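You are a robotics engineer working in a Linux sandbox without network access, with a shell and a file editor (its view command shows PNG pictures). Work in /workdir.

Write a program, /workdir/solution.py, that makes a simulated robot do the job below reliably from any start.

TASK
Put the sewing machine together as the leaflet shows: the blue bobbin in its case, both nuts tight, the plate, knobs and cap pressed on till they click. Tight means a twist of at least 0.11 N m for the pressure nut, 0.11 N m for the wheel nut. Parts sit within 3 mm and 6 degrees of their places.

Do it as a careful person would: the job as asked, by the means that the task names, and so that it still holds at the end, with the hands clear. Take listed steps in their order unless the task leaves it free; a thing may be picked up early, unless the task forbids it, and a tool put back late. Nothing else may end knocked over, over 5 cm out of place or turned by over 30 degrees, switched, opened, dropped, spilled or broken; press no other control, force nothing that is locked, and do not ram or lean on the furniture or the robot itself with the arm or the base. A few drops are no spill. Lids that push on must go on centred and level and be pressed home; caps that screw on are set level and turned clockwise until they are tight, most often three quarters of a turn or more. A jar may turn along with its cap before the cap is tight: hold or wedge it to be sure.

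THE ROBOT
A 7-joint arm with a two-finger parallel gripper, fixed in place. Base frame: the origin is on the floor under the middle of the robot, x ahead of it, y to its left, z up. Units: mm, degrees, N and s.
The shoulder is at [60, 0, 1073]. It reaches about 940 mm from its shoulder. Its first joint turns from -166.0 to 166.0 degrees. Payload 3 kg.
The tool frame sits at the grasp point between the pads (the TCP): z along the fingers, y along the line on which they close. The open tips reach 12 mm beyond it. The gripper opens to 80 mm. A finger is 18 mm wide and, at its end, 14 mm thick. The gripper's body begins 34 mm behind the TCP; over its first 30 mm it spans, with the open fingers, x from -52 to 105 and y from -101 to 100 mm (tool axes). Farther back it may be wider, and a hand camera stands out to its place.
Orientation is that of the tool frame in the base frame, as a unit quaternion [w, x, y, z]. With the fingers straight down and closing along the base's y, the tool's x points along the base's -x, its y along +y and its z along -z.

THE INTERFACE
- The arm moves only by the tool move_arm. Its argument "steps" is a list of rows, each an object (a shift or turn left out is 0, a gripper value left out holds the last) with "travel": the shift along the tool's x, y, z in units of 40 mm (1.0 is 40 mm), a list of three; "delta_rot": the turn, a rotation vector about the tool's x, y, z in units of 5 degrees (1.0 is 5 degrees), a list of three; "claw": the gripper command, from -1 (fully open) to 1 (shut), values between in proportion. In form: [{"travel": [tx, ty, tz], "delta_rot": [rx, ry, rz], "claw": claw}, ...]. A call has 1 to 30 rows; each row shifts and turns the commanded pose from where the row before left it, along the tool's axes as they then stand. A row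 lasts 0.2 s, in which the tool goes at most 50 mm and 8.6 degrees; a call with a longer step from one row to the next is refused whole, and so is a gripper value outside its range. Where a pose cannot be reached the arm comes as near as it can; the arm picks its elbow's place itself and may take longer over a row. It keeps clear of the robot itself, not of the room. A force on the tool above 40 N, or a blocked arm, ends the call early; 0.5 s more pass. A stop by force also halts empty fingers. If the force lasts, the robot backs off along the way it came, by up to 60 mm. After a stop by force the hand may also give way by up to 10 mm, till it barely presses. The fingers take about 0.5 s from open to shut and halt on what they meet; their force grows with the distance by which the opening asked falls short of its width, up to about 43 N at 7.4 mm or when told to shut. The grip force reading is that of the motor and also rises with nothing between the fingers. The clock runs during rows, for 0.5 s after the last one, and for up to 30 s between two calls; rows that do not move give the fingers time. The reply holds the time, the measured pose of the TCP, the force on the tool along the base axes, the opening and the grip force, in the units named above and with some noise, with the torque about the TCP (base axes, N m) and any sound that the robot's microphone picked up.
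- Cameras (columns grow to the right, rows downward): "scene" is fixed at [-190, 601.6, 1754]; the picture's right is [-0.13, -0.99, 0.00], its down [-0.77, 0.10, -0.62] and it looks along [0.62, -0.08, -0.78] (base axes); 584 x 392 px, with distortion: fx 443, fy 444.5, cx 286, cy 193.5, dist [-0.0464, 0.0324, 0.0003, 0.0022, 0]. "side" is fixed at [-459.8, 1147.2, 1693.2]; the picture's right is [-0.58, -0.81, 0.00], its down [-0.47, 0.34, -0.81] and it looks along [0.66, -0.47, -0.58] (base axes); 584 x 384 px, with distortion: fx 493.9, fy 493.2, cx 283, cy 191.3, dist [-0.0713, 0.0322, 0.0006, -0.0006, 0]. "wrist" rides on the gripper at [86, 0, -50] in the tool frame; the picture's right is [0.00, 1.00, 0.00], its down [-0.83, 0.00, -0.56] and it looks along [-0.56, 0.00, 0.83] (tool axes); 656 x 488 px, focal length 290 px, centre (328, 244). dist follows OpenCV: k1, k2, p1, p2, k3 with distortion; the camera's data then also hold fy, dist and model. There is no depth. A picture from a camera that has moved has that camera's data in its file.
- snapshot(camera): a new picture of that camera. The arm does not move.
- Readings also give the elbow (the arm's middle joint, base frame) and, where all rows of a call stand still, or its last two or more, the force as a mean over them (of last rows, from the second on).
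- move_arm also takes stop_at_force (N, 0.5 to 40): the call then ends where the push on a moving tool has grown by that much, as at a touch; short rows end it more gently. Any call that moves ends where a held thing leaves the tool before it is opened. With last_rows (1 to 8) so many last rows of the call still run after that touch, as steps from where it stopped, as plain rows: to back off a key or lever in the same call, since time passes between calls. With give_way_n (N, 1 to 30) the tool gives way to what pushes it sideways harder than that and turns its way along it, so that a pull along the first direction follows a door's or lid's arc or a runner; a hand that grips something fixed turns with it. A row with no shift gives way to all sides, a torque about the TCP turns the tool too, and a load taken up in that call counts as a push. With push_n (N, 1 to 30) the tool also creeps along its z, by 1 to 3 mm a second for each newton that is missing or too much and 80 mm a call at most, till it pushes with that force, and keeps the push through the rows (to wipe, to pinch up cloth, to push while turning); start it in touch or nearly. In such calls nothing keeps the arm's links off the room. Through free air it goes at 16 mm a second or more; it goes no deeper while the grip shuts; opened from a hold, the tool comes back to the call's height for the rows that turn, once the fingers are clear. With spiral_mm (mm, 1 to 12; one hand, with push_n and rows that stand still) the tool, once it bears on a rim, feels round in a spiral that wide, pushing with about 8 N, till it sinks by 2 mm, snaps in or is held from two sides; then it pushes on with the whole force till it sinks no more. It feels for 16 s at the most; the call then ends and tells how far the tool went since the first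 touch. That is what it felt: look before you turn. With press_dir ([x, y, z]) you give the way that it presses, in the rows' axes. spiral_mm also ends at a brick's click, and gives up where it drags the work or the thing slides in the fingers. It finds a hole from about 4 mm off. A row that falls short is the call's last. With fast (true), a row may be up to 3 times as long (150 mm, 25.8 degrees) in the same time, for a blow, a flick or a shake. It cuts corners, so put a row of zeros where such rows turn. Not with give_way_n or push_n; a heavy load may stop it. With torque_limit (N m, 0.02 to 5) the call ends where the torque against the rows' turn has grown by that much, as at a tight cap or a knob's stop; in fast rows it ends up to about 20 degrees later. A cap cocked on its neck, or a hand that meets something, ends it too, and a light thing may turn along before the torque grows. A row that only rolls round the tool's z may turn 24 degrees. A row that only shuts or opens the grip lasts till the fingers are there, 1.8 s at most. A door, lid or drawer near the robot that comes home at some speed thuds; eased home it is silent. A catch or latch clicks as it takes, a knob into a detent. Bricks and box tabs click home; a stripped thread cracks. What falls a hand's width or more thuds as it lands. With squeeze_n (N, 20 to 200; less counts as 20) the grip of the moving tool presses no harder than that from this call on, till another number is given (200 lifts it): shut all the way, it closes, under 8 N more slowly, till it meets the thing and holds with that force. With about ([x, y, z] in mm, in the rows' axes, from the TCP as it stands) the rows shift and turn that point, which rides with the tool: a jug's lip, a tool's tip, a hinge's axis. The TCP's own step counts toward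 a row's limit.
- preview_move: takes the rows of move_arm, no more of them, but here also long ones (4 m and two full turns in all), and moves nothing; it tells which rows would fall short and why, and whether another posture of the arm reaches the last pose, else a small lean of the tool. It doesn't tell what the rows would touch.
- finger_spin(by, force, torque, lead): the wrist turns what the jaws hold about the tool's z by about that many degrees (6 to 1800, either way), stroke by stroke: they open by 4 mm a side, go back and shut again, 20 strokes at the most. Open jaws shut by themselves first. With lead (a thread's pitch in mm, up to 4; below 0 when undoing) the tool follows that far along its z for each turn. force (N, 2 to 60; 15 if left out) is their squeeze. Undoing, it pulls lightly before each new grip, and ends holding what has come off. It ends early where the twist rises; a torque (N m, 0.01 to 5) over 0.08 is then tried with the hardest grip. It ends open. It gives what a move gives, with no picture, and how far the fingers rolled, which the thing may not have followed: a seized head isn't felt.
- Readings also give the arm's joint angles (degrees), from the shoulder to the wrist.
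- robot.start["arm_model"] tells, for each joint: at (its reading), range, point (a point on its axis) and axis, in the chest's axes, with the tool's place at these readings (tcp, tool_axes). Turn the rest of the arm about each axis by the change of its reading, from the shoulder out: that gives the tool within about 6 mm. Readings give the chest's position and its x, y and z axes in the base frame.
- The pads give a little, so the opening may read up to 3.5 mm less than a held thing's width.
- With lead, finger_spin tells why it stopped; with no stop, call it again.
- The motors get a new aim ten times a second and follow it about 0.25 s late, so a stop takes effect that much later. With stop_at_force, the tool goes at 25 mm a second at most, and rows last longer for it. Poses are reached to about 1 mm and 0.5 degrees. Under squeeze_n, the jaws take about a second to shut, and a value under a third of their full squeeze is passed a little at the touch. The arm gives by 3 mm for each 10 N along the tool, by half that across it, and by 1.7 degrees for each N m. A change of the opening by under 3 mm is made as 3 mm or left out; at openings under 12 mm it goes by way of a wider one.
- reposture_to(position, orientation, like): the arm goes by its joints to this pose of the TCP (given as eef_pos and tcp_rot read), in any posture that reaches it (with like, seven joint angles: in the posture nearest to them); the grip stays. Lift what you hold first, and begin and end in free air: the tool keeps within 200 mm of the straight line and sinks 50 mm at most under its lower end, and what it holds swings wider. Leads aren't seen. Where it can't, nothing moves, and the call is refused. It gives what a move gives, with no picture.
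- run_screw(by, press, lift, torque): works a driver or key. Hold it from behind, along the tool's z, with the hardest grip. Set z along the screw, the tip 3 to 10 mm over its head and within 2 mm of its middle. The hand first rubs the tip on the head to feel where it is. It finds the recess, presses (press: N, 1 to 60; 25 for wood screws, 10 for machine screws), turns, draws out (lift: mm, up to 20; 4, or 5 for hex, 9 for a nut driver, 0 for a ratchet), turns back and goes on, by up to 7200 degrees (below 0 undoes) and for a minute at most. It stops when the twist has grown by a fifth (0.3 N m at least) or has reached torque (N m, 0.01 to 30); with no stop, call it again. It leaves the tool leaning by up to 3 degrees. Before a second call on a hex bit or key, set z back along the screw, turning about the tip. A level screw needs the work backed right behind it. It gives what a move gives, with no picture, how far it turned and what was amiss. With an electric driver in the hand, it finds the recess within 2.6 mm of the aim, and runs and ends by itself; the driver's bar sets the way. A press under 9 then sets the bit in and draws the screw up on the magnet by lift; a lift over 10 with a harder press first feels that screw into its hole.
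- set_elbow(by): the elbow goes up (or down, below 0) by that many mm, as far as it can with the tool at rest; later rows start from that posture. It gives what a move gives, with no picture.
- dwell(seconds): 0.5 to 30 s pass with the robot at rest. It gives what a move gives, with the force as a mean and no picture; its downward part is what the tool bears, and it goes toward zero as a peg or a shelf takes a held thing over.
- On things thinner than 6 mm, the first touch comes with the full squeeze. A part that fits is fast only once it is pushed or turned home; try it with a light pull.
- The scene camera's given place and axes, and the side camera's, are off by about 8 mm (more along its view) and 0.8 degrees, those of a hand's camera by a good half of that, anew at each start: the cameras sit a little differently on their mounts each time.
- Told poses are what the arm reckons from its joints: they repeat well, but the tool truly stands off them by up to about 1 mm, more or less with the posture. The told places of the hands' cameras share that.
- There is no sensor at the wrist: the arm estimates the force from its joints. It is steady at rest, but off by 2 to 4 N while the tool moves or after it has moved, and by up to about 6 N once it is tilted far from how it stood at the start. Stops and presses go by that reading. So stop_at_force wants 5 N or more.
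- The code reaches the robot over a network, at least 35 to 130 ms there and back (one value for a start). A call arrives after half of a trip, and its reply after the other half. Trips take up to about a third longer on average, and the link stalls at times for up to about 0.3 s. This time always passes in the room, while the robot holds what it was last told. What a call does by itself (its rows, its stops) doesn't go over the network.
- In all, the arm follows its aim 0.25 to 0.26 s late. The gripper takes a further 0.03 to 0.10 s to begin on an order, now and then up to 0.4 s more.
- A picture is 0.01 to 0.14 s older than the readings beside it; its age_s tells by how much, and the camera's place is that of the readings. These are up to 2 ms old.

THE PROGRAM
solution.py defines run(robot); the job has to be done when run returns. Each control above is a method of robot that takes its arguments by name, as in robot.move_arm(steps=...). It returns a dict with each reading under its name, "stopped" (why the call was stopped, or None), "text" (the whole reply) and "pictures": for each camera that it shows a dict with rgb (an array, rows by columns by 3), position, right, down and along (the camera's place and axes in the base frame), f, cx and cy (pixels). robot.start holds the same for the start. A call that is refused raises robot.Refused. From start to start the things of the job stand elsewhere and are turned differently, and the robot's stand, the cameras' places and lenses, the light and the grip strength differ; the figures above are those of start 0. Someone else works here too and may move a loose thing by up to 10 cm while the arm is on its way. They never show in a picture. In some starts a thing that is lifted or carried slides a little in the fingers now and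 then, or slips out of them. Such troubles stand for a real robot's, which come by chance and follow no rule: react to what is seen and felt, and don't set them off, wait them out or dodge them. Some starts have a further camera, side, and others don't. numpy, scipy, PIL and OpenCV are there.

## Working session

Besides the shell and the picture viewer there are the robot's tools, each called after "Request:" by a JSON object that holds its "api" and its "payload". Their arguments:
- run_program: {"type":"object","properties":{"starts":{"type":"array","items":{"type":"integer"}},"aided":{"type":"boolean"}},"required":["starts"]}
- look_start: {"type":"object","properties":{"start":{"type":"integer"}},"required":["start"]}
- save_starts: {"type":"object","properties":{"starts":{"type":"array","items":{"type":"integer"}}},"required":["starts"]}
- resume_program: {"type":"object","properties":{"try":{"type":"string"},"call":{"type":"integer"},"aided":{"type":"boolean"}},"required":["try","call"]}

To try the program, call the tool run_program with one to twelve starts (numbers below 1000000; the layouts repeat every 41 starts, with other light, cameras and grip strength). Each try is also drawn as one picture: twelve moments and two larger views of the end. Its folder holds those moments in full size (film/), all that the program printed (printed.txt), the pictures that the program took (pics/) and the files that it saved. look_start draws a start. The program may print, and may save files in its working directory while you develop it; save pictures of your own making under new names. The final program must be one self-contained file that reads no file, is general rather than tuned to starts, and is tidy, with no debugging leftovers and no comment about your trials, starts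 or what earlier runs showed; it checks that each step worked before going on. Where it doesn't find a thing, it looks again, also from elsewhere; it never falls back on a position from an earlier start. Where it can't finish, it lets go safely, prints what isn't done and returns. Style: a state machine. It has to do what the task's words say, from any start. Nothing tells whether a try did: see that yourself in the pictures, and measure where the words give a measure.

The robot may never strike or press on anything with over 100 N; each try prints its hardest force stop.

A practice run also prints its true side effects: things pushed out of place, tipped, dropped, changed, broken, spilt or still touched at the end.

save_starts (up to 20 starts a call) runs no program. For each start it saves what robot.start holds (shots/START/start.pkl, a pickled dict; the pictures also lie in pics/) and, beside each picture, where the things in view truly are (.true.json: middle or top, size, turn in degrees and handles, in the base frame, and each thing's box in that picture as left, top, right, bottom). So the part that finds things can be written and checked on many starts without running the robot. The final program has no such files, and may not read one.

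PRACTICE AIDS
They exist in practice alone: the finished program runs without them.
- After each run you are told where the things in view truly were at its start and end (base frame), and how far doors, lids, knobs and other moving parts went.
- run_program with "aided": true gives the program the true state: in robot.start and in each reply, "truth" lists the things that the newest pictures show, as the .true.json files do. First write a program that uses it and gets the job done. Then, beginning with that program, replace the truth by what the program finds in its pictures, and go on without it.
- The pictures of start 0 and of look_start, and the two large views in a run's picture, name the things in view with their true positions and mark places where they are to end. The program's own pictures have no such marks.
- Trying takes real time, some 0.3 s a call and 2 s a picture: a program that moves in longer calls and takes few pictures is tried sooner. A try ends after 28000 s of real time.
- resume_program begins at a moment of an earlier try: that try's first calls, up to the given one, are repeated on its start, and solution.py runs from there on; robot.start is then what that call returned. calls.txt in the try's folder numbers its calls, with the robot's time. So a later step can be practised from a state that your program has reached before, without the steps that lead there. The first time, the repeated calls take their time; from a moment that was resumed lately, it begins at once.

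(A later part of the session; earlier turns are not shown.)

```bash
cd /workdir; cat src/a_head.py src/b_model.py src/c_kin.py
```

```text
"""Put the sewing machine together in the order of its leaflet.

Lengths are in mm, angles in degrees, poses are 4 x 4 matrices. Once the machine is found,
all poses are in its frame: the origin lies on the table under the middle of its base,
x points to the hand wheel's end, y to the back and z up.
"""
import re
from collections import Counter
from contextlib import suppress
from dataclasses import dataclass
from functools import cached_property
from heapq import heappop, heappush
from itertools import product

import cv2
import numpy as np
from scipy.optimize import least_squares, linear_sum_assignment
from scipy.spatial.transform import Rotation

X, Y, Z = np.eye(3)


class Trouble(Exception):
    """A step did not go as it should."""


# ---------------------------------------------------------------- geometry

def unit(v):
    v = np.asarray(v, float)
    return v / np.linalg.norm(v, axis=-1, keepdims=True)


def pose(position=(0, 0, 0), axes=np.eye(3)):
    T = np.eye(4)
    T[:3, :3], T[:3, 3] = axes, position
    return T


def turn(vector):
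    """The pose that is turned about the origin by this rotation vector."""
    return pose(axes=Rotation.from_rotvec(np.array(vector, float), degrees=True).as_matrix())


def turn_of(T):
    return Rotation.from_matrix(T[..., :3, :3]).as_rotvec(degrees=True)


def square(axes):
    u, _, vt = np.linalg.svd(axes)
    return u @ vt


def aimed(position, z, x):
    """The pose at a position with its z along z and its x as near to x as can be."""
    z = unit(z)
    x = unit(np.asarray(x, float) - z * np.dot(x, z))
    return pose(position, np.column_stack([x, np.cross(z, x), z]))


def carry(T, points):
    return np.asarray(points, float) @ T[:3, :3].T + T[:3, 3]


def between(A, B, share):
    step = turn(turn_of(inv(A) @ B) * share)
    return pose(A[:3, 3] + (B[:3, 3] - A[:3, 3]) * share, (A @ step)[:3, :3])


def lattice(*spans):
    return np.stack(np.meshgrid(*spans, indexing="ij"), -1).reshape(-1, len(spans)).astype(float)


inv = np.linalg.inv
norm = np.linalg.norm
CIRCLE = np.array([carry(turn(Z * angle), X) for angle in range(0, 360, 15)])


# ---------------------------------------------------------------- the machine and its parts

@dataclass(frozen=True, eq=False)
class Part:
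    """A part's frame lies in the middle of the side that goes on first; its z points away."""
    name: str
    radius: float
    height: float
    width: float        # where the fingers take it
    tips: float         # height of the finger tips over its foot
    leans: tuple        # of the hand against its axis, the best first
    seat: np.ndarray    # where it belongs
    entry: float        # how far over its seat it first meets the machine
    rest: float         # how far over its seat a light push leaves it
    fixing: str

    @property
    def middle(self):
        return Z * self.height / 2


def upright(x, y, z):
    return pose((x, y, z))


WELL = (-154.0, -12.0)
STEEP = (0, 15, 30, 40)
PARTS = (
    Part("bobbin case", 17.5, 16, 35, 10, (-10,), upright(*WELL, 34.8), 17, 11, "drop"),
    Part("wound bobbin", 10.5, 11.5, 21, 6, (-10,), upright(*WELL, 39), 12, 8.5, "drop"),
    Part("cover plate", 41, 16, 26, 5, (-10,), upright(*WELL, 52), 3, 1, "click"),
    Part("presser spring", 6.5, 20, 13, 6, STEEP, upright(-79, 6, 232), 34, 0, "slide"),
    Part("pressure nut", 11.5, 14, 23, 2, (0,), upright(-79, 6, 252), 14, 6, "screw"),
    Part("stitch knob", 19, 22, 38, 5, STEEP, aimed((114, -35.8, 125), -Y, Z), 14, 2, "click"),
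    Part("tension knob", 14, 20, 28, 5, STEEP, aimed((-77, -27.5, 165), -Y, Z), 14, 2, "click"),
    Part("hand wheel", 52, 36, 34.5, 17, STEEP + (45,), aimed((161.3, 0, 200), X, Z), 47, 0, "slide"),
    Part("wheel nut", 16, 17, 32, 2, STEEP + (45,), aimed((197.5, 0, 200), X, Z), 11, 7.5, "screw"),
    Part("empty bobbin", 10.5, 11.5, 21, 2, STEEP, upright(117, 0, 240), 13, 0, "slide"),
    Part("thread reel", 15.5, 44, 31, 24, STEEP, upright(24, 0, 227.7), 56.3, 0, "slide"),
    Part("reel cap", 13, 15, 26, 2, STEEP, upright(24, 0, 271.7), 12.3, 2, "click"),
)
CASE, BLUE_BOBBIN, PLATE, SPRING, PRESSURE_NUT, _, _, WHEEL, WHEEL_NUT, EMPTY_BOBBIN, REEL, CAP = PARTS
REVERSIBLE = (BLUE_BOBBIN, SPRING, EMPTY_BOBBIN, REEL)
HANDLE_THICKNESS = 9.0
PITCHES = {PRESSURE_NUT: 1.0, WHEEL_NUT: 1.25}


class Solid:
    """An obstacle: a box with these half sizes about its frame, widened by `rim` all round its z."""

    def __init__(self, frame, half, rim=0.0):
        self.middle = frame[:3, 3].astype(np.float32)
        self.axes = frame[:3, :3].astype(np.float32)
        self.half = np.array(half, np.float32)
        self.rim = np.float32(rim)
        self.reach = np.abs(self.axes) @ (self.half + (rim, rim, 0))
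        self.top = self.middle[2] + self.reach[2]

    def distance(self, points):
        out = np.maximum(np.abs((points - self.middle) @ self.axes) - self.half, 0)
        return np.hypot(np.maximum(np.hypot(out[..., 0], out[..., 1]) - self.rim, 0), out[..., 2])

    def hides(self, eye, points):
        """Whether its box stands between the eye and each of the points."""
        start, rays = (eye - self.middle) @ self.axes, (points - eye) @ self.axes + 1e-9
        half = self.half + (self.rim, self.rim, 0)
        one, other = (-half - start) / rays, (half - start) / rays
        enter, leave = np.minimum(one, other).max(-1), np.maximum(one, other).min(-1)
        return (enter < leave) & (enter < 1) & (leave > 0)


def block(x0, x1, y0, y1, z0, z1):
    low, high = np.array([x0, y0, z0]), np.array([x1, y1, z1])
    return Solid(pose((low + high) / 2), (high - low) / 2)


def rod(start, end, radius):
    along = np.subtract(end, start)
    return Solid(aimed(np.add(start, end) / 2, along, (0.6, 0.7, 0.4)), (0, 0, norm(along) / 2), radius)


def solids_of(part, T, margin=0):
    """The obstacles that a part is at this pose."""
    if part is PLATE:
        shapes = [((30, 28, 1.5), 0), ((4.5, 13, 8), 0)]
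    elif part is WHEEL:
        shapes = [((0, 0, 8), 52), ((0, 0, 18), 17)]
    else:
        shapes = [((0, 0, part.height / 2), part.radius)]
    return [Solid(T @ pose(Z * half[2]), half + Z * margin, rim + margin) for half, rim in shapes]


TABLE_FRONT = -265.0
BED_HEIGHT = 55.0
TABLE = block(-600, 600, TABLE_FRONT - 10, 440, -60, 0)
MACHINE = [
    block(-205, 205, -100, 100, 0, 27),         # base
    block(-192, 192, -88, 88, 0, 55),           # bed
    block(-105, -54, -27, 27, 120, 232),        # head
    block(-100, -62, -26, 16, 55, 120),         # needle and presser foot
    block(-63, -51, -42, -26, 205, 225),        # take-up lever
    rod((-54, 0, 200), (50, 0, 200), 30),       # arm
    rod((50, 0, 200), (162, 0, 200), 37),
    rod((117, 0, 55), (117, 0, 200), 38),       # column
    rod((117, 0, 55), (117, 0, 80), 50),
    rod((162, 0, 200), (208, 0, 200), 6),       # shaft
    rod((-77, -27, 165), (-77, -42, 165), 4),   # knob spindles
    rod((114, -35, 125), (114, -50, 125), 4),
    rod((-79, 6, 230), (-79, 6, 266), 3),       # presser post, reel pin, winder
    rod((24, 0, 228), (24, 0, 284), 3),
    rod((117, 0, 235), (117, 0, 253), 3),
]
LEAFLET = pose((-315, 264, 0)) @ turn(Z * 10)
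LEAFLET_BOARD = Solid(LEAFLET @ pose((0, -120, 0)) @ turn(X * -30) @ pose((0, 70, 155)), (257, 70, 175))
ROOM = [
    LEAFLET_BOARD,
    block(595, 900, -900, 900, -700, 2000),     # walls
    block(-900, 900, 435, 900, -700, 2000),
]


def supports(points, level, margin):
    """Whether the table, or at its level the machine's bed, lies under the points and `margin` round them."""
    half = (192, 88) if level > BED_HEIGHT / 2 else (570, -TABLE_FRONT)
    return (np.abs(points[..., :2]) < np.subtract(half, margin)).all(-1)


def leaning(lean):
    """The tool pointing down at the origin; leaning above 0 lifts the camera."""
    return turn(Y * -lean) @ aimed((0, 0, 0), -Z, X)


def grip_pose(part, lean):
    """The tool in the frame of a part that it takes."""
    return pose(Z * (part.tips + np.abs(leaning(lean)[2, [0, 2]]) @ (9, 8))) @ leaning(lean) @ pose(Z * -4)


def takes(part, slant, yaws):
    """How a resting part can be pinched: its width, at which of the hand's yaws, and up to what height."""
    if part is PLATE:
        return [(part.width, (0, 180), part.height), (HANDLE_THICKNESS, (90, 270), part.height)]
    if slant == 90:
        return [(part.height, (90, 270), 1.7 * part.radius), (2 * part.radius, (0, 180), part.radius + 2),
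                (np.hypot(2 * part.radius, part.height), yaws, part.radius)]
    return [(part.width, yaws, part.height)]


def pinch(low, high, width, opening, lean, tilt, aside, ahead, depth):
    """The tool over the origin, before and after the fingers shut on `depth` mm of what is there; or None.

    The tips stay between the heights `low` and `high`. Tilting lifts one finger. Shutting takes
    the tilt out, and draws in a part that stands aside.
    """
    rise, roll = np.sin(np.radians([lean, abs(tilt)]))
    highest = high - width / 2 * roll - ahead * rise
    tips = max(highest - depth, low + 9 * rise + (opening / 2 + 14) * roll)
    if highest - tips < 3.99:
        return None
    hand = leaning(lean) @ pose(Z * -12)
    return pose((-ahead, aside, tips)) @ turn(X * tilt) @ hand, pose((-ahead, 0, tips)) @ hand


def resting(part, slant):
    """The pose of a part that rests over the origin, turned about its y: by 90 on its side, by 180 upside down."""
    depth = np.abs(turn(Y * slant)[2, [0, 2]]) @ (part.radius, part.height / 2)
    return pose(Z * depth) @ turn(Y * slant) @ pose(-part.middle)


def slant_of(T):
    return 90 * round(np.degrees(np.arccos(np.clip(T[2, 2], -1, 1))) / 90)


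def turning_grip(part, lean, slants):
    """The tool in the frame of a part, with the pads on much of its flank and the tips off the table at both slants."""
    axes = leaning(lean)[:3, :3]
    places = lattice(np.arange(-18, 18.1, 0.5), (0,), np.arange(-10, part.height + 20, 0.5))
    tips = places[:, None] + lattice((-9, 9), (0,), (12,)) @ axes.T
    free = np.all([carry(resting(part, slant), tips)[..., 2] > 1.5 for slant in slants], (0, 2))
    if part is WHEEL:
        free &= (tips[..., 2] > part.tips).all(1)
    flank = (np.linspace(0, 1, 24)[:, None] * Z * part.height - places[:, None]) @ axes
    cover = np.clip(np.minimum(9 - np.abs(flank[..., 0]), 10 - np.abs(flank[..., 2] - 2)), 0, 3).mean(1)
    cover -= norm(places + 3 * axes[:, 2] - part.middle, axis=1) / 100
    return pose(places[np.where(free, cover, -np.inf).argmax()], axes)

# ---------------------------------------------------------------- kinematics and clearance

def shell(x0, x1, y0, y1, z0, z1, radius):
    """Balls (x, y, z, radius) that line the inside of a box."""
    spans = [np.linspace(a + radius, b - radius, int(np.ceil((b - a - 2 * radius) / (2.2 * radius))) + 1)
             for a, b in ((x0, x1), (y0, y1), (z0, z1))]
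    points = lattice(*spans)
    outer = ((points == points.min(0)) | (points == points.max(0))).any(1)
    return np.column_stack([points[outer], np.full(outer.sum(), radius)])


HAND = np.vstack([
    shell(-19, 19, -101, 101, -51, -37, 7),
    shell(-29, 29, -102, 102, -60, -43, 8),
    shell(-35, 35, -104, 104, -126, -51, 14),
    shell(-53, -26, -17, 17, -100, -44, 6),      # block opposite the camera
    shell(78, 108, -19, 19, -88, -51, 7),        # camera
    shell(28, 88, -16, 16, -112, -72, 14),       # its bracket
])
FINGER = np.vstack([shell(-9, 9, 0, 14, -8, 12, 3), shell(-10, 10, 0, 20, -22, -6, 4), shell(-10, 10, 0, 26, -36, -20, 5)])
# Link, middle (from the shoulder, with all joints at zero) and radius.
ARM = np.array([
    (3, 0, 0, 100, 60), (3, 0, 0, 170, 60), (3, 0, 0, 240, 60),
    (3, 82.5, -55, 316, 60), (3, 82.5, 0, 316, 60), (3, 82.5, 55, 316, 60),
    (5, 0, 0, 390, 60), (5, 0, 0, 440, 60), (5, 0, 0, 490, 60), (5, 0, 25, 540, 52),
    (5, 0, 60, 580, 45), (5, 0, 80, 620, 40), (5, 0, 85, 660, 42), (5, 0, 70, 700, 58),
    (6, 0, 0, 700, 56), (6, -45, 0, 700, 52), (6, -88, 0, 680, 52), (6, -88, 0, 730, 50),
    (7, -88, 0, 772, 50), (7, -88, 0, 790, 47),
])


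def fingers(opening):
    one = FINGER + (0, opening / 2, 0, 0)
    return np.vstack([one, one * (1, -1, 1, 1)])


def balls_of(part, T):
    """Balls that fill a part at T."""
    size = min(part.radius, part.height / 2)
    points = np.vstack([CIRCLE[::2] * (part.radius - size) + Z * z for z in (size, part.height - size)])
    return np.column_stack([carry(T, points), np.full(len(points), size + 2)])


def gap(points, radii, obstacles):
    """The least distance from each set of balls (sets x balls x 3) to the obstacles, up to 60 mm."""
    points = points.astype(np.float32)
    low, high = points.min(1) - radii.max() - 60, points.max(1) + radii.max() + 60
    least = np.full(len(points), 60.0)
    for solid in obstacles:
        near = ((low < solid.middle + solid.reach) & (high > solid.middle - solid.reach)).all(1)
        if near.any():
            least[near] = np.minimum(least[near], (solid.distance(points[near]) - radii).min(1))
    return least


def tool_gap(tools, balls, obstacles):
    """The same for balls that ride with the tool, at each of its poses."""
    points = balls[:, :3] @ tools[:, :3, :3].transpose(0, 2, 1) + tools[:, None, :3, 3]
    return gap(points, balls[:, 3], obstacles)


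class Kinematics:
    """The arm model, for many postures at once, in the frame that `origin` gives in the base."""

    def __init__(self, start, origin):
        model = start["arm_model"]
        chest = inv(origin) @ pose(start["chest position"], square(np.array(start["chest axes"]).T))
        self.low, self.high = np.array(model["range"]).T
        self.points = carry(chest, model["point"])
        self.axes = unit(model["axis"]) @ chest[:3, :3].T
        at_zero = self.links(-np.array([model["at"]]))[0]
        self.tool = at_zero[7] @ chest @ pose(model["tcp"], square(np.array(model["tool_axes"]).T))
        self.points = np.array([carry(T, p) for T, p in zip(at_zero, self.points)])
        self.axes = np.array([T[:3, :3] @ a for T, a in zip(at_zero, self.axes)])
        self.shoulder = self.points[0]
        self.ahead = chest[:3, :3]
        self.balls = ARM[:, 1:4] @ self.ahead.T + self.shoulder
        self.mast = rod(*carry(inv(origin), [(-160, 168, 700), (-160, 168, 1650)]), 30)
        self.trunk = rod(self.shoulder - Z * 1000, self.shoulder + Z * 60, 170)

    def links(self, q):
        """How far each link is displaced by these joint angles."""
        K = np.cross(np.eye(3), self.axes[:, None])
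        angle = np.radians(q)[..., None, None]
        steps = np.zeros((len(q), 7, 4, 4))
        steps[..., :3, :3] = np.eye(3) + np.sin(angle) * K + (1 - np.cos(angle)) * (K @ K)
        steps[..., :3, 3] = self.points - (steps[..., :3, :3] @ self.points[..., None])[..., 0]
        steps[..., 3, 3] = 1
        links = [np.tile(np.eye(4), (len(q), 1, 1))]
        for j in range(7):
            links.append(links[-1] @ steps[:, j])
        return np.stack(links, 1)

    def forward(self, q):
        return self.links(np.atleast_2d(q))[:, 7] @ self.tool

    def jacobian(self, q):
        links = self.links(q)
        tools = links[:, 7] @ self.tool
        axes = (links[:, :7, :3, :3] @ self.axes[..., None])[..., 0]
        points = (links[:, :7, :3, :3] @ self.points[..., None])[..., 0] + links[:, :7, :3, 3]
        columns = np.concatenate([np.cross(axes, tools[:, None, :3, 3] - points), 200 * axes], -1)
        return tools, columns.transpose(0, 2, 1)

    def within_reach(self, tools):
        """Whether the stretched arm can bring its wrist to where these tool poses need it."""
        toward = self.shoulder - tools[..., :3, 3] + 207 * tools[..., :3, 2]
        along = (toward * tools[..., :3, 2]).sum(-1)
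        return np.hypot(along, np.sqrt((toward ** 2).sum(-1) - along ** 2) - 88) < 722

    def strain(self, q):
        """How awkward a posture is: near the joints' ends, stretched, or with the elbow aside."""
        near = np.maximum(25 - np.minimum(q - self.low, self.high - q), 0) / 12
        stretched = np.maximum(55 - q[..., 3], 0) / 15
        return (near ** 2).sum(-1) + stretched ** 2 + (q[..., 2] / 70) ** 2 + (q[..., 4] / 160) ** 2

    def solve(self, goals, q, rounds=20, relax=0):
        """Joint angles for the goals, from the seeds q; the first `relax` rounds also ease the posture."""
        q = np.array(q, float)
        low, high = self.low + 4, self.high - 4
        low[3] = 28
        for n in range(rounds + 1):
            tools, J = self.jacobian(q)
            twist = np.radians(turn_of(goals[:, :3, :3] @ tools[:, :3, :3].transpose(0, 2, 1)))
            miss = np.column_stack([goals[:, :3, 3] - tools[:, :3, 3], 200 * twist])
            size = norm(miss, axis=1)
            if n == rounds or (n >= relax and size.max() < 0.05):
                return q, size < 0.5
            miss *= np.minimum(1, 120 / (size + 1e-9))[:, None]
            ease = np.zeros_like(q)
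            if n < relax:
                slope = self.strain(q[:, None] + np.eye(7)) - self.strain(q[:, None] - np.eye(7))
                ease = np.radians(np.clip(-120 * slope, -6, 6))
            free = np.ones_like(q)
            for _ in range(2):
                Jf = J * free[:, None]
                rest = miss[..., None] - Jf @ ease[..., None]
                Jt = Jf.transpose(0, 2, 1)
                step = np.degrees((Jt @ np.linalg.solve(Jf @ Jt + 60 * np.eye(6), rest))[..., 0] + ease * free)
                free = free * ~(((q <= low) & (step < 0)) | ((q >= high) & (step > 0)))
            q = np.clip(q + step * free, low, high)

    def postures(self, goals):
        """Easy postures for the goals: which goal each one reaches, and its joint angles."""
        local = (goals[:, :3, 3] - 200 * goals[:, :3, 2] - self.shoulder) @ self.ahead
        bearing = np.degrees(np.arctan2(local[:, 1], local[:, 0]))
        seeds = np.array([(-0.7 * j3, 15, j3, 100, j5, 100, j7) for j3, j5 in ((0, 0), (35, -70), (-35, 70))
                          for j7 in (-150, -45, 60)], float)
        index = np.repeat(np.arange(len(goals)), len(seeds))
        q = np.tile(seeds, (len(goals), 1))
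        q[:, 0] += bearing[index]
        q, reached = self.solve(goals[index], q, rounds=36, relax=24)
        index, q = index[reached], q[reached]
        _, distinct = np.unique(np.column_stack([index, np.round(q / 25)]), axis=0, return_index=True)
        return index[distinct], q[distinct]

    def arm_gap(self, q, obstacles):
        links = self.links(q)[:, ARM[:, 0].astype(int)]
        points = (links[..., :3, :3] @ self.balls[..., None])[..., 0] + links[..., :3, 3]
        tools = self.forward(q)
        return np.minimum(gap(points, ARM[:, 4], obstacles + [self.mast]), tool_gap(tools, HAND, [self.mast, self.trunk]))

    def follow(self, tracks, obstacles):
        """For tracks of tool poses (tracks x poses): which can be gone through, from what posture, at what cost."""
        index, first = self.postures(tracks[:, -1])
        if not len(index):
            return index, first, np.zeros(0)
        q, cost, good = first, np.zeros(len(index)), np.ones(len(index), bool)
        for k in reversed(range(tracks.shape[1])):
            before = q
            q, reached = self.solve(tracks[index, k], q)
            room = self.arm_gap(q, obstacles)
            good &= reached & (room > 12) & (np.abs(q - before).max(1) < 45)
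            cost = np.maximum(cost, self.strain(q) + (np.maximum(45 - room, 0) / 15) ** 2)
        return index[good], q[good], cost[good]
```

```bash
cd /workdir; cat src/d_arm.py src/e_view.py src/f_machine.py
```

```text
# ---------------------------------------------------------------- the arm

def told_tool(reading):
    w, x, y, z = reading["tcp_rot"]
    return pose(reading["eef_pos"], Rotation.from_quat([x, y, z, w]).as_matrix())


def legs(a, b):
    """In how many calls to go from one posture to another, so that the arm keeps to the line between them."""
    return np.ceil(np.abs((b - a) / (40, 30, 40, 40, 60, 60, 150)).max(-1) + 1e-6)


def cheapest_path(nodes, risk, roomy):
    """The postures, by their numbers, through which to get from the first to the second; or None."""
    seconds = 0.65 * legs(nodes[:, None], nodes) + np.abs(nodes[:, None] - nodes).max(-1) / 40
    queue, reached = [(0.0, 0.0, True, [0])], set()
    while queue:
        estimate, cost, weighed, path = heappop(queue)
        if path[-1] in reached:
            continue
        a, b = nodes[path[-2:][0]], nodes[path[-1]]
        q = np.linspace(a, b, int(np.abs((b - a) * (1, 1, 1, 1, 0.5, 0.5, 0.3)).max() / 2.5) + 4)
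        if not weighed:
            extra = risk(q)
            heappush(queue, (estimate + extra, cost + extra, True, path))
        elif len(path) == 1 or all(roomy(q[k::4]).all() for k in (2, 0, 1, 3)):
            if path[-1] == 1:
                return path
            reached.add(path[-1])
            for node in set(range(len(nodes))) - reached:
                further = cost + seconds[path[-1], node]
                heappush(queue, (further + 1.5 * seconds[node, 1] * (node != 1), further, False, path + [node]))
    return None


class Arm:
    """Moves the arm, keeps track of the pose it was told, and steers round the obstacles."""

    def __init__(self, robot):
        self.robot = robot
        self.reading = robot.start
        self.calibration = Calibration(robot.start)
        self.origin = np.eye(4)
        self.kinematics = Kinematics(robot.start, self.origin)
        self.aim = self.tool
        self.unload()
        self.sounds = []
        self.dice = np.random.default_rng(0)

    def unload(self):
        self.load = np.zeros((0, 4))    # balls round what the hand holds
        self.lever = np.zeros(3)        # the direction in which its weight must not pull

    def work_in(self, origin):
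        self.aim = inv(origin) @ self.origin @ self.aim
        self.origin = origin
        self.kinematics = Kinematics(self.robot.start, origin)

    @property
    def tool(self):
        return inv(self.origin) @ self.calibration.bias(self.joints) @ told_tool(self.reading)

    @property
    def joints(self):
        return np.array(self.reading["joint angles"])

    @property
    def opening(self):
        return self.reading["grip_width"]

    @property
    def force(self):
        return np.array(self.reading["ft_force"]) @ self.origin[:3, :3]

    @property
    def torque(self):
        return np.array(self.reading["ft_torque"]) @ self.origin[:3, :3]

    def note(self, reply):
        """Keep a reply's readings and sounds; tells why the call was stopped, if it was."""
        self.reading = reply
        self.sounds += re.findall(r"[a-z]+", str(reply.get("heard") or ""))
        return reply["stopped"]

    def send(self, rows, **options):
        return self.note(self.robot.move_arm(steps=rows, **options))

    def glide(self, *goals, pace=20.0, swing=6.0, **options):
        """Go through the poses in straight lines, by `pace` mm a row; tells why it stopped, if it did."""
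        stations = [self.aim]
        for goal in goals:
            start = stations[-1]
            whole = inv(start) @ goal
            count = int(np.ceil(max(norm(whole[:3, 3]) / pace, norm(turn_of(whole)) / swing, 1e-6)))
            stations += [between(start, goal, k / count) for k in range(1, count + 1)]
        for first in range(0, len(stations) - 1, 30):
            leg = np.array(stations[first:first + 31])
            steps = inv(leg[:-1]) @ leg[1:]
            rows = [{"travel": (step[:3, 3] / 40).tolist(), "delta_rot": (turn_of(step) / 5).tolist()} for step in steps]
            stopped = self.send(rows, **options)
            self.aim = self.nearest_on(leg) if stopped else leg[-1]
            if stopped:
                return stopped
        return None

    def nearest_on(self, stations):
        """A stopped call leaves the commanded pose on its line, as far along as the tool got."""
        line = np.array([between(a, b, share) for a, b in zip(stations, stations[1:]) for share in np.linspace(0, 1, 21)])
        off = inv(line) @ self.tool
        distance = np.hypot(norm(off[:, :3, 3], axis=1), norm(turn_of(off), axis=1))
        return line[distance.argmin()] if distance.min() < 3 else self.tool

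    def open_to(self, width):
        self.send([{"claw": float(np.clip(1 - width / 40, -1, 1))}])

    def shut(self, squeeze=200):
        self.send([{"claw": 1.0}, {}], squeeze_n=squeeze)

    def gaps(self, q, obstacles):
        """How much room the arm, the hand and its load have in each posture."""
        tools = self.kinematics.forward(q)
        balls = np.vstack([HAND, fingers(self.opening), self.load])
        return np.minimum(self.kinematics.arm_gap(q, obstacles), tool_gap(tools, balls, obstacles))

    def waypoints(self, ends, scatter):
        """Postures over and in front of the straight way between two, with the load's lever level."""
        grid = lattice(np.linspace(0, 1, 6), (0, -90, -180), (0, 50, 110, 190, 300))
        seeds = ends[0] + grid[:, :1] * (ends[1] - ends[0]) + self.dice.normal(0, scatter, (len(grid), 7))
        goals, places = self.kinematics.forward(seeds), self.kinematics.forward(ends)[:, :3, 3]
        goals[:, :3, 3] = places[0] + grid[:, :1] * (places[1] - places[0]) + grid * (0, 1, 1)
        lever = goals[:, :3, :3] @ self.lever
        levelling = unit(np.cross(Z, lever) + 1e-9) * np.arcsin(lever[:, 2:])
        goals[:, :3, :3] = Rotation.from_rotvec(levelling).as_matrix() @ goals[:, :3, :3]
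        q = self.kinematics.solve(goals, seeds, rounds=10)[0]
        return np.clip(q, self.kinematics.low + 10, self.kinematics.high - 10)

    def route(self, end, obstacles):
        """Postures that lead to `end` on straight lines in joint space: quickly, and with room to spare."""
        ends = np.array([self.joints, end])
        places, room = self.kinematics.forward(ends)[:, :3, 3], self.gaps(ends, obstacles)

        def roomy(q):
            away = norm(self.kinematics.forward(q)[:, None, :3, 3] - places, axis=2)
            return self.gaps(q, obstacles) >= np.minimum((np.minimum(room * 0.7, room - 1) + away * 0.15).min(1), 35)

        def risk(q):
            """In seconds: a load is to be carried low, over the table and with no pull on its lever."""
            tools = self.kinematics.forward(q)
            high, out = tools[:, 2, 3].max() - places[:, 2].max(), TABLE_FRONT + 50 - tools[:, 1, 3].min()
            pull = np.abs(tools[:, 2, :3] @ self.lever).max() - 0.45
            return np.maximum([high / 80, out / 25, pull * 40], 0).sum() if len(self.load) else 0

        nodes = ends
        for scatter in (0, 10, 20, 35):
            more = self.waypoints(ends, scatter)
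            nodes = np.vstack([nodes, more[roomy(more)]])
            path = cheapest_path(nodes, risk, roomy)
            if path:
                return nodes[path[1:]]
        raise Trouble("no free way for the arm")

    def travel(self, goal, q, obstacles):
        """Go to the pose `goal` in the posture q."""
        here = self.joints
        for corner in self.route(q, obstacles):
            for station in np.linspace(here, corner, int(legs(here, corner)) + 1)[1:]:
                self.reposture(goal if np.allclose(station, q) else self.kinematics.forward(station)[0], station)
            here = corner

    def reposture(self, goal, q, splits=2):
        in_base = inv(self.calibration.bias(q)) @ self.origin @ goal
        x, y, z, w = Rotation.from_matrix(in_base[:3, :3]).as_quat().tolist()
        try:
            stopped = self.note(self.robot.reposture_to(position=in_base[:3, 3].tolist(), orientation=[w, x, y, z],
                                                        like=q.tolist()))
        except self.robot.Refused:
            if not splits:
                raise
            halfway = (self.joints + q) / 2
            self.reposture(self.kinematics.forward(halfway)[0], halfway, splits - 1)
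            return self.reposture(goal, q, splits - 1)
        self.aim = self.tool if stopped else goal
        if stopped:
            raise Trouble(f"the arm was stopped on its way: {stopped}")

# ---------------------------------------------------------------- pictures

def told_pose(picture):
    return pose(picture["position"], square(np.column_stack([picture[k] for k in ("right", "down", "along")])))


class View:
    """A picture, and the pose of the camera that took it."""

    def __init__(self, picture, reading=None):
        self.rgb = picture["rgb"].astype(np.float32)
        self.focal = np.array([picture["f"], picture.get("fy", picture["f"])])
        self.centre = np.array([picture["cx"], picture["cy"]], float)
        self.bend = np.array(picture.get("dist", np.zeros(5)), float)
        self.told = self.pose = told_pose(picture)
        self.reading = reading  # the arm's, for a picture of the wrist camera
        self.tool = None
        self.earlier = None     # a view from the same place before any part was moved

    @property
    def eye(self):
        return self.pose[:3, 3]

    def project(self, points):
        local = (np.asarray(points, float) - self.eye) @ self.pose[:3, :3]
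        flat = local[..., :2] / np.maximum(local[..., 2:], 1e-3)
        if self.bend.any():
            square_radius = np.minimum((flat ** 2).sum(-1, keepdims=True), 1)
            flat = flat * (1 + square_radius * (self.bend[0] + square_radius * self.bend[1]))
        return np.clip(flat * self.focal + self.centre, -1e4, 1e4)

    def on_level(self, pixel, z):
        """Where the ray through a pixel meets the level z, or None."""
        flat = (np.asarray(pixel) - self.centre) / self.focal
        ray = self.pose[:3, :3] @ (*flat / (1 + self.bend[0] * flat @ flat), 1)
        reach = (z - self.eye[2]) / ray[2]
        return self.eye + ray * reach if 0 < reach < 2500 else None

    def shows(self, points, margin=2):
        pixels = self.project(points)
        return ((pixels > margin) & (pixels < np.array(self.rgb.shape[1::-1]) - 1 - margin)).all(-1)

    def sees(self, points, solids=()):
        """Whether the points are in the picture, and hidden neither by the hand nor by the solids."""
        seen = self.shows(points)
        for solid in (*solids, *hand_solids(self.tool, self.reading["grip_width"])):
            seen &= ~solid.hides(self.eye, points)
        return seen

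    @cached_property
    def tones(self):
        """The redness, blueness and lightness at each pixel, as logarithms."""
        r, g, b = np.moveaxis(np.log(cv2.GaussianBlur(self.rgb, (0, 0), 0.7) + 10), -1, 0)
        return np.stack([r - g, b - g, g], -1)

    @cached_property
    def table(self):
        """The tones of the table, or None if the picture does not show it."""
        points = level_grid(-570, 570, TABLE_FRONT, -TABLE_FRONT, 1, 12).reshape(-1, 3)
        points = points[open_ground(points, 0) & self.sees(points, SCREENS)]
        return np.median(self.tones_at(points), 0) if len(points) > 20 else None

    @cached_property
    def slopes(self):
        """The colour gradients' products xx, xy and yy at each pixel."""
        soft = cv2.GaussianBlur(np.sqrt(self.rgb + 8) * 22, (0, 0), 0.6)
        dx, dy = (cv2.Scharr(soft, cv2.CV_32F, *order, scale=1 / 32) for order in ((1, 0), (0, 1)))
        return np.dstack([(dx * dx).sum(2), (dx * dy).sum(2), (dy * dy).sum(2)])

    def read(self, points, image=None):
        """The colours, or the values of a map of the picture, that are seen at the points."""
        return sample(self.rgb if image is None else image, self.project(points))

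    def tones_at(self, points):
        return self.read(points, self.tones)


def hand_solids(tool, opening):
    spans = ((9.5, 7.5, 2, 11), (11, 13, -15, 8), (12, 22, -31, 10))
    body = Solid(tool @ pose(Z * -45), (31, 105, 14))
    return [body] + [Solid(tool @ pose((0, side * (opening / 2 + thick - 0.5), z)), (wide, thick, long))
                     for side in (-1, 1) for wide, thick, z, long in spans]


def sample(image, pixels):
    flat = pixels.reshape(-1, 2).astype(np.float32)
    rows = np.vstack([flat, np.zeros((256 - len(flat) % 256, 2), np.float32)]).reshape(-1, 256, 2)
    values = cv2.remap(image, rows, None, cv2.INTER_LINEAR).reshape((-1,) + image.shape[2:])
    return values[:len(flat)].reshape(pixels.shape[:-1] + image.shape[2:])


def level_grid(x0, x1, y0, y1, z, step):
    x, y = np.meshgrid(np.arange(x0, x1 + step / 2, step), np.arange(y0, y1 + step / 2, step))
    return np.stack([x, y, np.full(x.shape, float(z))], -1)


def summit(before, at, after):
    """Where a parabola through three values has its top, from the middle one."""
    return (before - after) / (2 * np.minimum(before - 2 * at + after, -1e-9))


class Calibration:
    """What is found to differ from the told values: the wrist camera's place and turn, and the joints' zeros."""
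    SPREAD = np.repeat((5, 0.5, 0.07), (3, 3, 7))

    def __init__(self, start):
        self.kinematics = Kinematics(start, np.eye(4))
        self.mount = inv(told_tool(start)) @ told_pose(start["pictures"]["wrist"])
        self.error = np.zeros(13)

    @property
    def in_tool(self):
        return self.mount @ pose(self.error[:3]) @ turn(self.error[3:6])

    def bias(self, q):
        """What takes the told pose of the tool to its true one in this posture, in the base frame."""
        told, true = self.kinematics.forward(np.array([q, q + self.error[6:]]))
        return true @ inv(told)

    def settle(self, view, origin):
        """Give a view its pose, and that of the tool, in the frame `origin`."""
        told = pose(view.reading["eef_pos"], view.told[:3, :3] @ self.mount[:3, :3].T)
        view.tool = inv(origin) @ self.bias(view.reading["joint angles"]) @ told
        view.pose = view.tool @ self.in_tool
        return view

    def tool_for(self, eye, target, up):
        """The tool pose from which the camera looks at a target."""
        ahead = unit(np.subtract(target, eye))
        return aimed(eye, ahead, np.cross(ahead, up)) @ inv(self.in_tool)


# ---------------------------------------------------------------- finding the machine

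TABLE_HEIGHT = 730.0
FELT = np.array([24, 0, 227.7])
DIAMONDS = lattice(-107.4 + 15.2 * np.arange(19), (-67, 67), (55.2,))
PAD_CORNERS = lattice((9,), (-49.2, 49.2), (9.45,))
GOLD_SPOTS = lattice(np.linspace(-100, 165, 12), (-70, 70), (55,))
BLACK_SPOTS = np.vstack([lattice(np.linspace(-175, 175, 9), (-45, 45), (55,)),
                         lattice((-80, -10, 50, 90, 140), (0,), (195,)), lattice((-180, -135), (-75, 75), (55,))])
WOOD_SPOTS = np.vstack([lattice(np.linspace(-190, 190, 10), (-96, 96), (27,)),
                        lattice((-201, 201), (-70, -25, 25, 70), (27,))])
TABLE_SPOTS = np.vstack([lattice(np.linspace(-200, 200, 9), (-125, 125), (0,)),
                         lattice((-230, 230), (-80, -25, 25, 80), (0,))])


def felt_places(view, z):
    """The red patches of about the size of the felt under the reel pin."""
    r, g, b = np.moveaxis(cv2.GaussianBlur(view.rgb, (0, 0), 0.8), 2, 0)
    red = (r - g > 0.13 * r + 6) & (b > 0.8 * g) & (r > b + 8)
    count, _, stats, middles = cv2.connectedComponentsWithStats(red.astype(np.uint8))
    for k in range(1, count):
        place = view.on_level(middles[k], z)
        if place is not None and stats[k, 4] >= 6:
            if 12 < max(stats[k, 2:4]) * norm(place - view.eye) / view.focal[0] < 60:
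                yield place


def spot_machine(view, shoulder):
    """How well a view (in the base frame) shows the machine with its front to the robot, and its rough pose."""
    r, g, b = np.moveaxis(cv2.GaussianBlur(view.rgb, (0, 0), 1), 2, 0)
    light = (r + g + b) / 3 + 12
    looks = ((GOLD_SPOTS, ((r + g) / 2 - b) / light * 4 * (r > 0.98 * g)),
             (BLACK_SPOTS, (105 - light) / 35 * (np.abs(g - r) < 14)),
             (WOOD_SPOTS, (r - g) / light * 7), (TABLE_SPOTS, (g - r) / light * 9 * (light > 60)))
    looks = [(spots, np.clip(image, 0, 1)) for spots, image in looks]
    turns = np.array([turn(Z * yaw) @ pose(-FELT) for yaw in range(-180, 180, 2)])
    best = 0.0, None
    for felt in felt_places(view, TABLE_HEIGHT + FELT[2]):
        frames = pose(felt) @ turns
        score = (((shoulder - frames[:, :3, 3]) * frames[:, :3, 1]).sum(1) < -250).astype(float)
        for spots, image in looks:
            points = spots @ frames[:, :3, :3].transpose(0, 2, 1) + frames[:, None, :3, 3]
            score *= (view.read(points, image).mean(1) + 0.03) ** 0.25
        if score.max() > best[0]:
            best = score.max(), frames[score.argmax()]
    return best


def diamonds_in(view, lost):
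    """Which gold diamonds a view shows, and at which pixels, if the machine is lost "far", "near" or not at all."""
    grid = level_grid(-160, 220, -120, 120, 55.2, 0.5)
    stamp = level_grid(-7, 7, -6, 6, 0, 0.5)
    stamp = cv2.GaussianBlur((np.abs(stamp) @ (1 / 5.5, 1 / 4, 0) < 1).astype(np.float32), (0, 0), 1.6)
    match = cv2.matchTemplate(view.read(grid, view.rgb[..., 0] - view.rgb[..., 2]), stamp, cv2.TM_CCOEFF_NORMED)
    corner = grid[12, 14]
    cells = (DIAMONDS - corner)[:, :2] * 2
    if lost:
        felts = [place for place in felt_places(view, FELT[2]) if norm(place - FELT) < 35]
        felt = min(felts, key=lambda place: norm(place - FELT), default=FELT) if lost == "far" else FELT
        turned = np.array([carry(turn(Z * yaw), DIAMONDS - FELT) + felt for yaw in np.arange(-5, 5.1, 0.25)])
        shifts = lattice(np.arange(-6, 6.1), np.arange(-10, 10.1), (0,))
        guesses = ((turned[:, None] + shifts[None, :, None] - corner)[..., :2] * 2).reshape(-1, len(DIAMONDS), 2)
        cells = guesses[(sample(np.maximum(match, 0), guesses) ** 3).sum(1).argmax()]
    found, places = [], []
    for k, (i, j) in enumerate(np.round(cells).astype(int)):
        patch = match[max(j - 6, 0):j + 7, max(i - 6, 0):i + 7]
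        if patch.shape != (13, 13):
            continue
        v, u = np.unravel_index(patch.argmax(), patch.shape)
        if patch[v, u] > 0.8 and 0 < u < 12 and 0 < v < 12:
            cell = i + u - 6 + summit(*patch[v, u - 1:u + 2]), j + v - 6 + summit(*patch[v - 1:v + 2, u]), 0
            place = corner + np.array(cell) / 2
            if view.shows(place + lattice((-7, 7), (-6, 6), (0,))).all():
                found.append(k)
                places.append(place)
    return np.array(found, int), view.project(np.reshape(places, (-1, 3)))


def pad_corners_in(views):
    """The pixels at which the views show the outer corners of the open fingers' dark pads."""
    run = np.arange(-5, 5.01, 0.1)
    corners = []
    for corner in PAD_CORNERS:
        outward = Y * np.sign(corner[1])
        for way, aside, offsets in ((outward, Z, np.arange(-11, -4.0)), (Z, outward, np.arange(-6, -2.0))):
            points = corner + run[:, None] * way + offsets[:, None, None] * aside
            light = np.median([view.read(carry(view.tool, points)) for view in views], 0).mean((0, 2))
            rise = np.gradient(light)
            weight = np.maximum(rise - rise.max() / 2, 0)
            corner = corner + way * (weight @ run) / (weight.sum() + 1e-9)
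        corners.append(corner)
    return views[0].project(carry(views[0].tool, corners))


def calibrate(views, calibration, origin):
    """Fit the calibration, and the machine's pose that it gives, to the diamonds and the open fingers."""
    def assume(x):
        calibration.error, frame = x[4:], origin @ pose(x[:3]) @ turn(Z * x[3])
        for view in views:
            calibration.settle(view, frame)
        return frame

    def misfit(x):
        assume(x)
        misses = [view.project(DIAMONDS[which]) - pixels for view, which, pixels in seen]
        if corners is not None:
            misses += 10 * [views[0].project(carry(views[0].tool, PAD_CORNERS)) - corners]
        return np.concatenate([np.concatenate(misses).ravel(), x[4:] / calibration.SPREAD * 0.6])

    x = np.concatenate([np.zeros(4), calibration.error])
    for lost in ("far", None):
        assume(x)
        seen = [sight for sight in ((view, *diamonds_in(view, lost)) for view in views) if len(sight[1]) >= 5]
        if len(seen) <= len(views) // 2:
            raise Trouble("the pattern on the machine's bed is not seen")
        corners = None if lost or len(seen) < 3 else pad_corners_in(views)
        fit = least_squares(misfit, x, loss="soft_l1", f_scale=0.3)
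        x = fit.x
    if np.quantile(np.abs(fit.fun), 0.8) > 0.6:
        raise Trouble("the pictures of the machine do not agree")
    return assume(x)


def machine_in(view):
    """The machine's pose by one view, in the frame in which it was last at the origin; None if it is not there."""
    which, pixels = diamonds_in(view, lost="near")
    if len(which) < 10:
        return None

    def frame(x):
        return pose((x[0], x[1], 0)) @ turn(Z * x[2])

    fit = least_squares(lambda x: (view.project(carry(frame(x), DIAMONDS[which])) - pixels).ravel(), np.zeros(3),
                        loss="soft_l1", f_scale=0.3)
    return frame(fit.x) if np.quantile(np.abs(fit.fun), 0.8) < 0.7 else None
```

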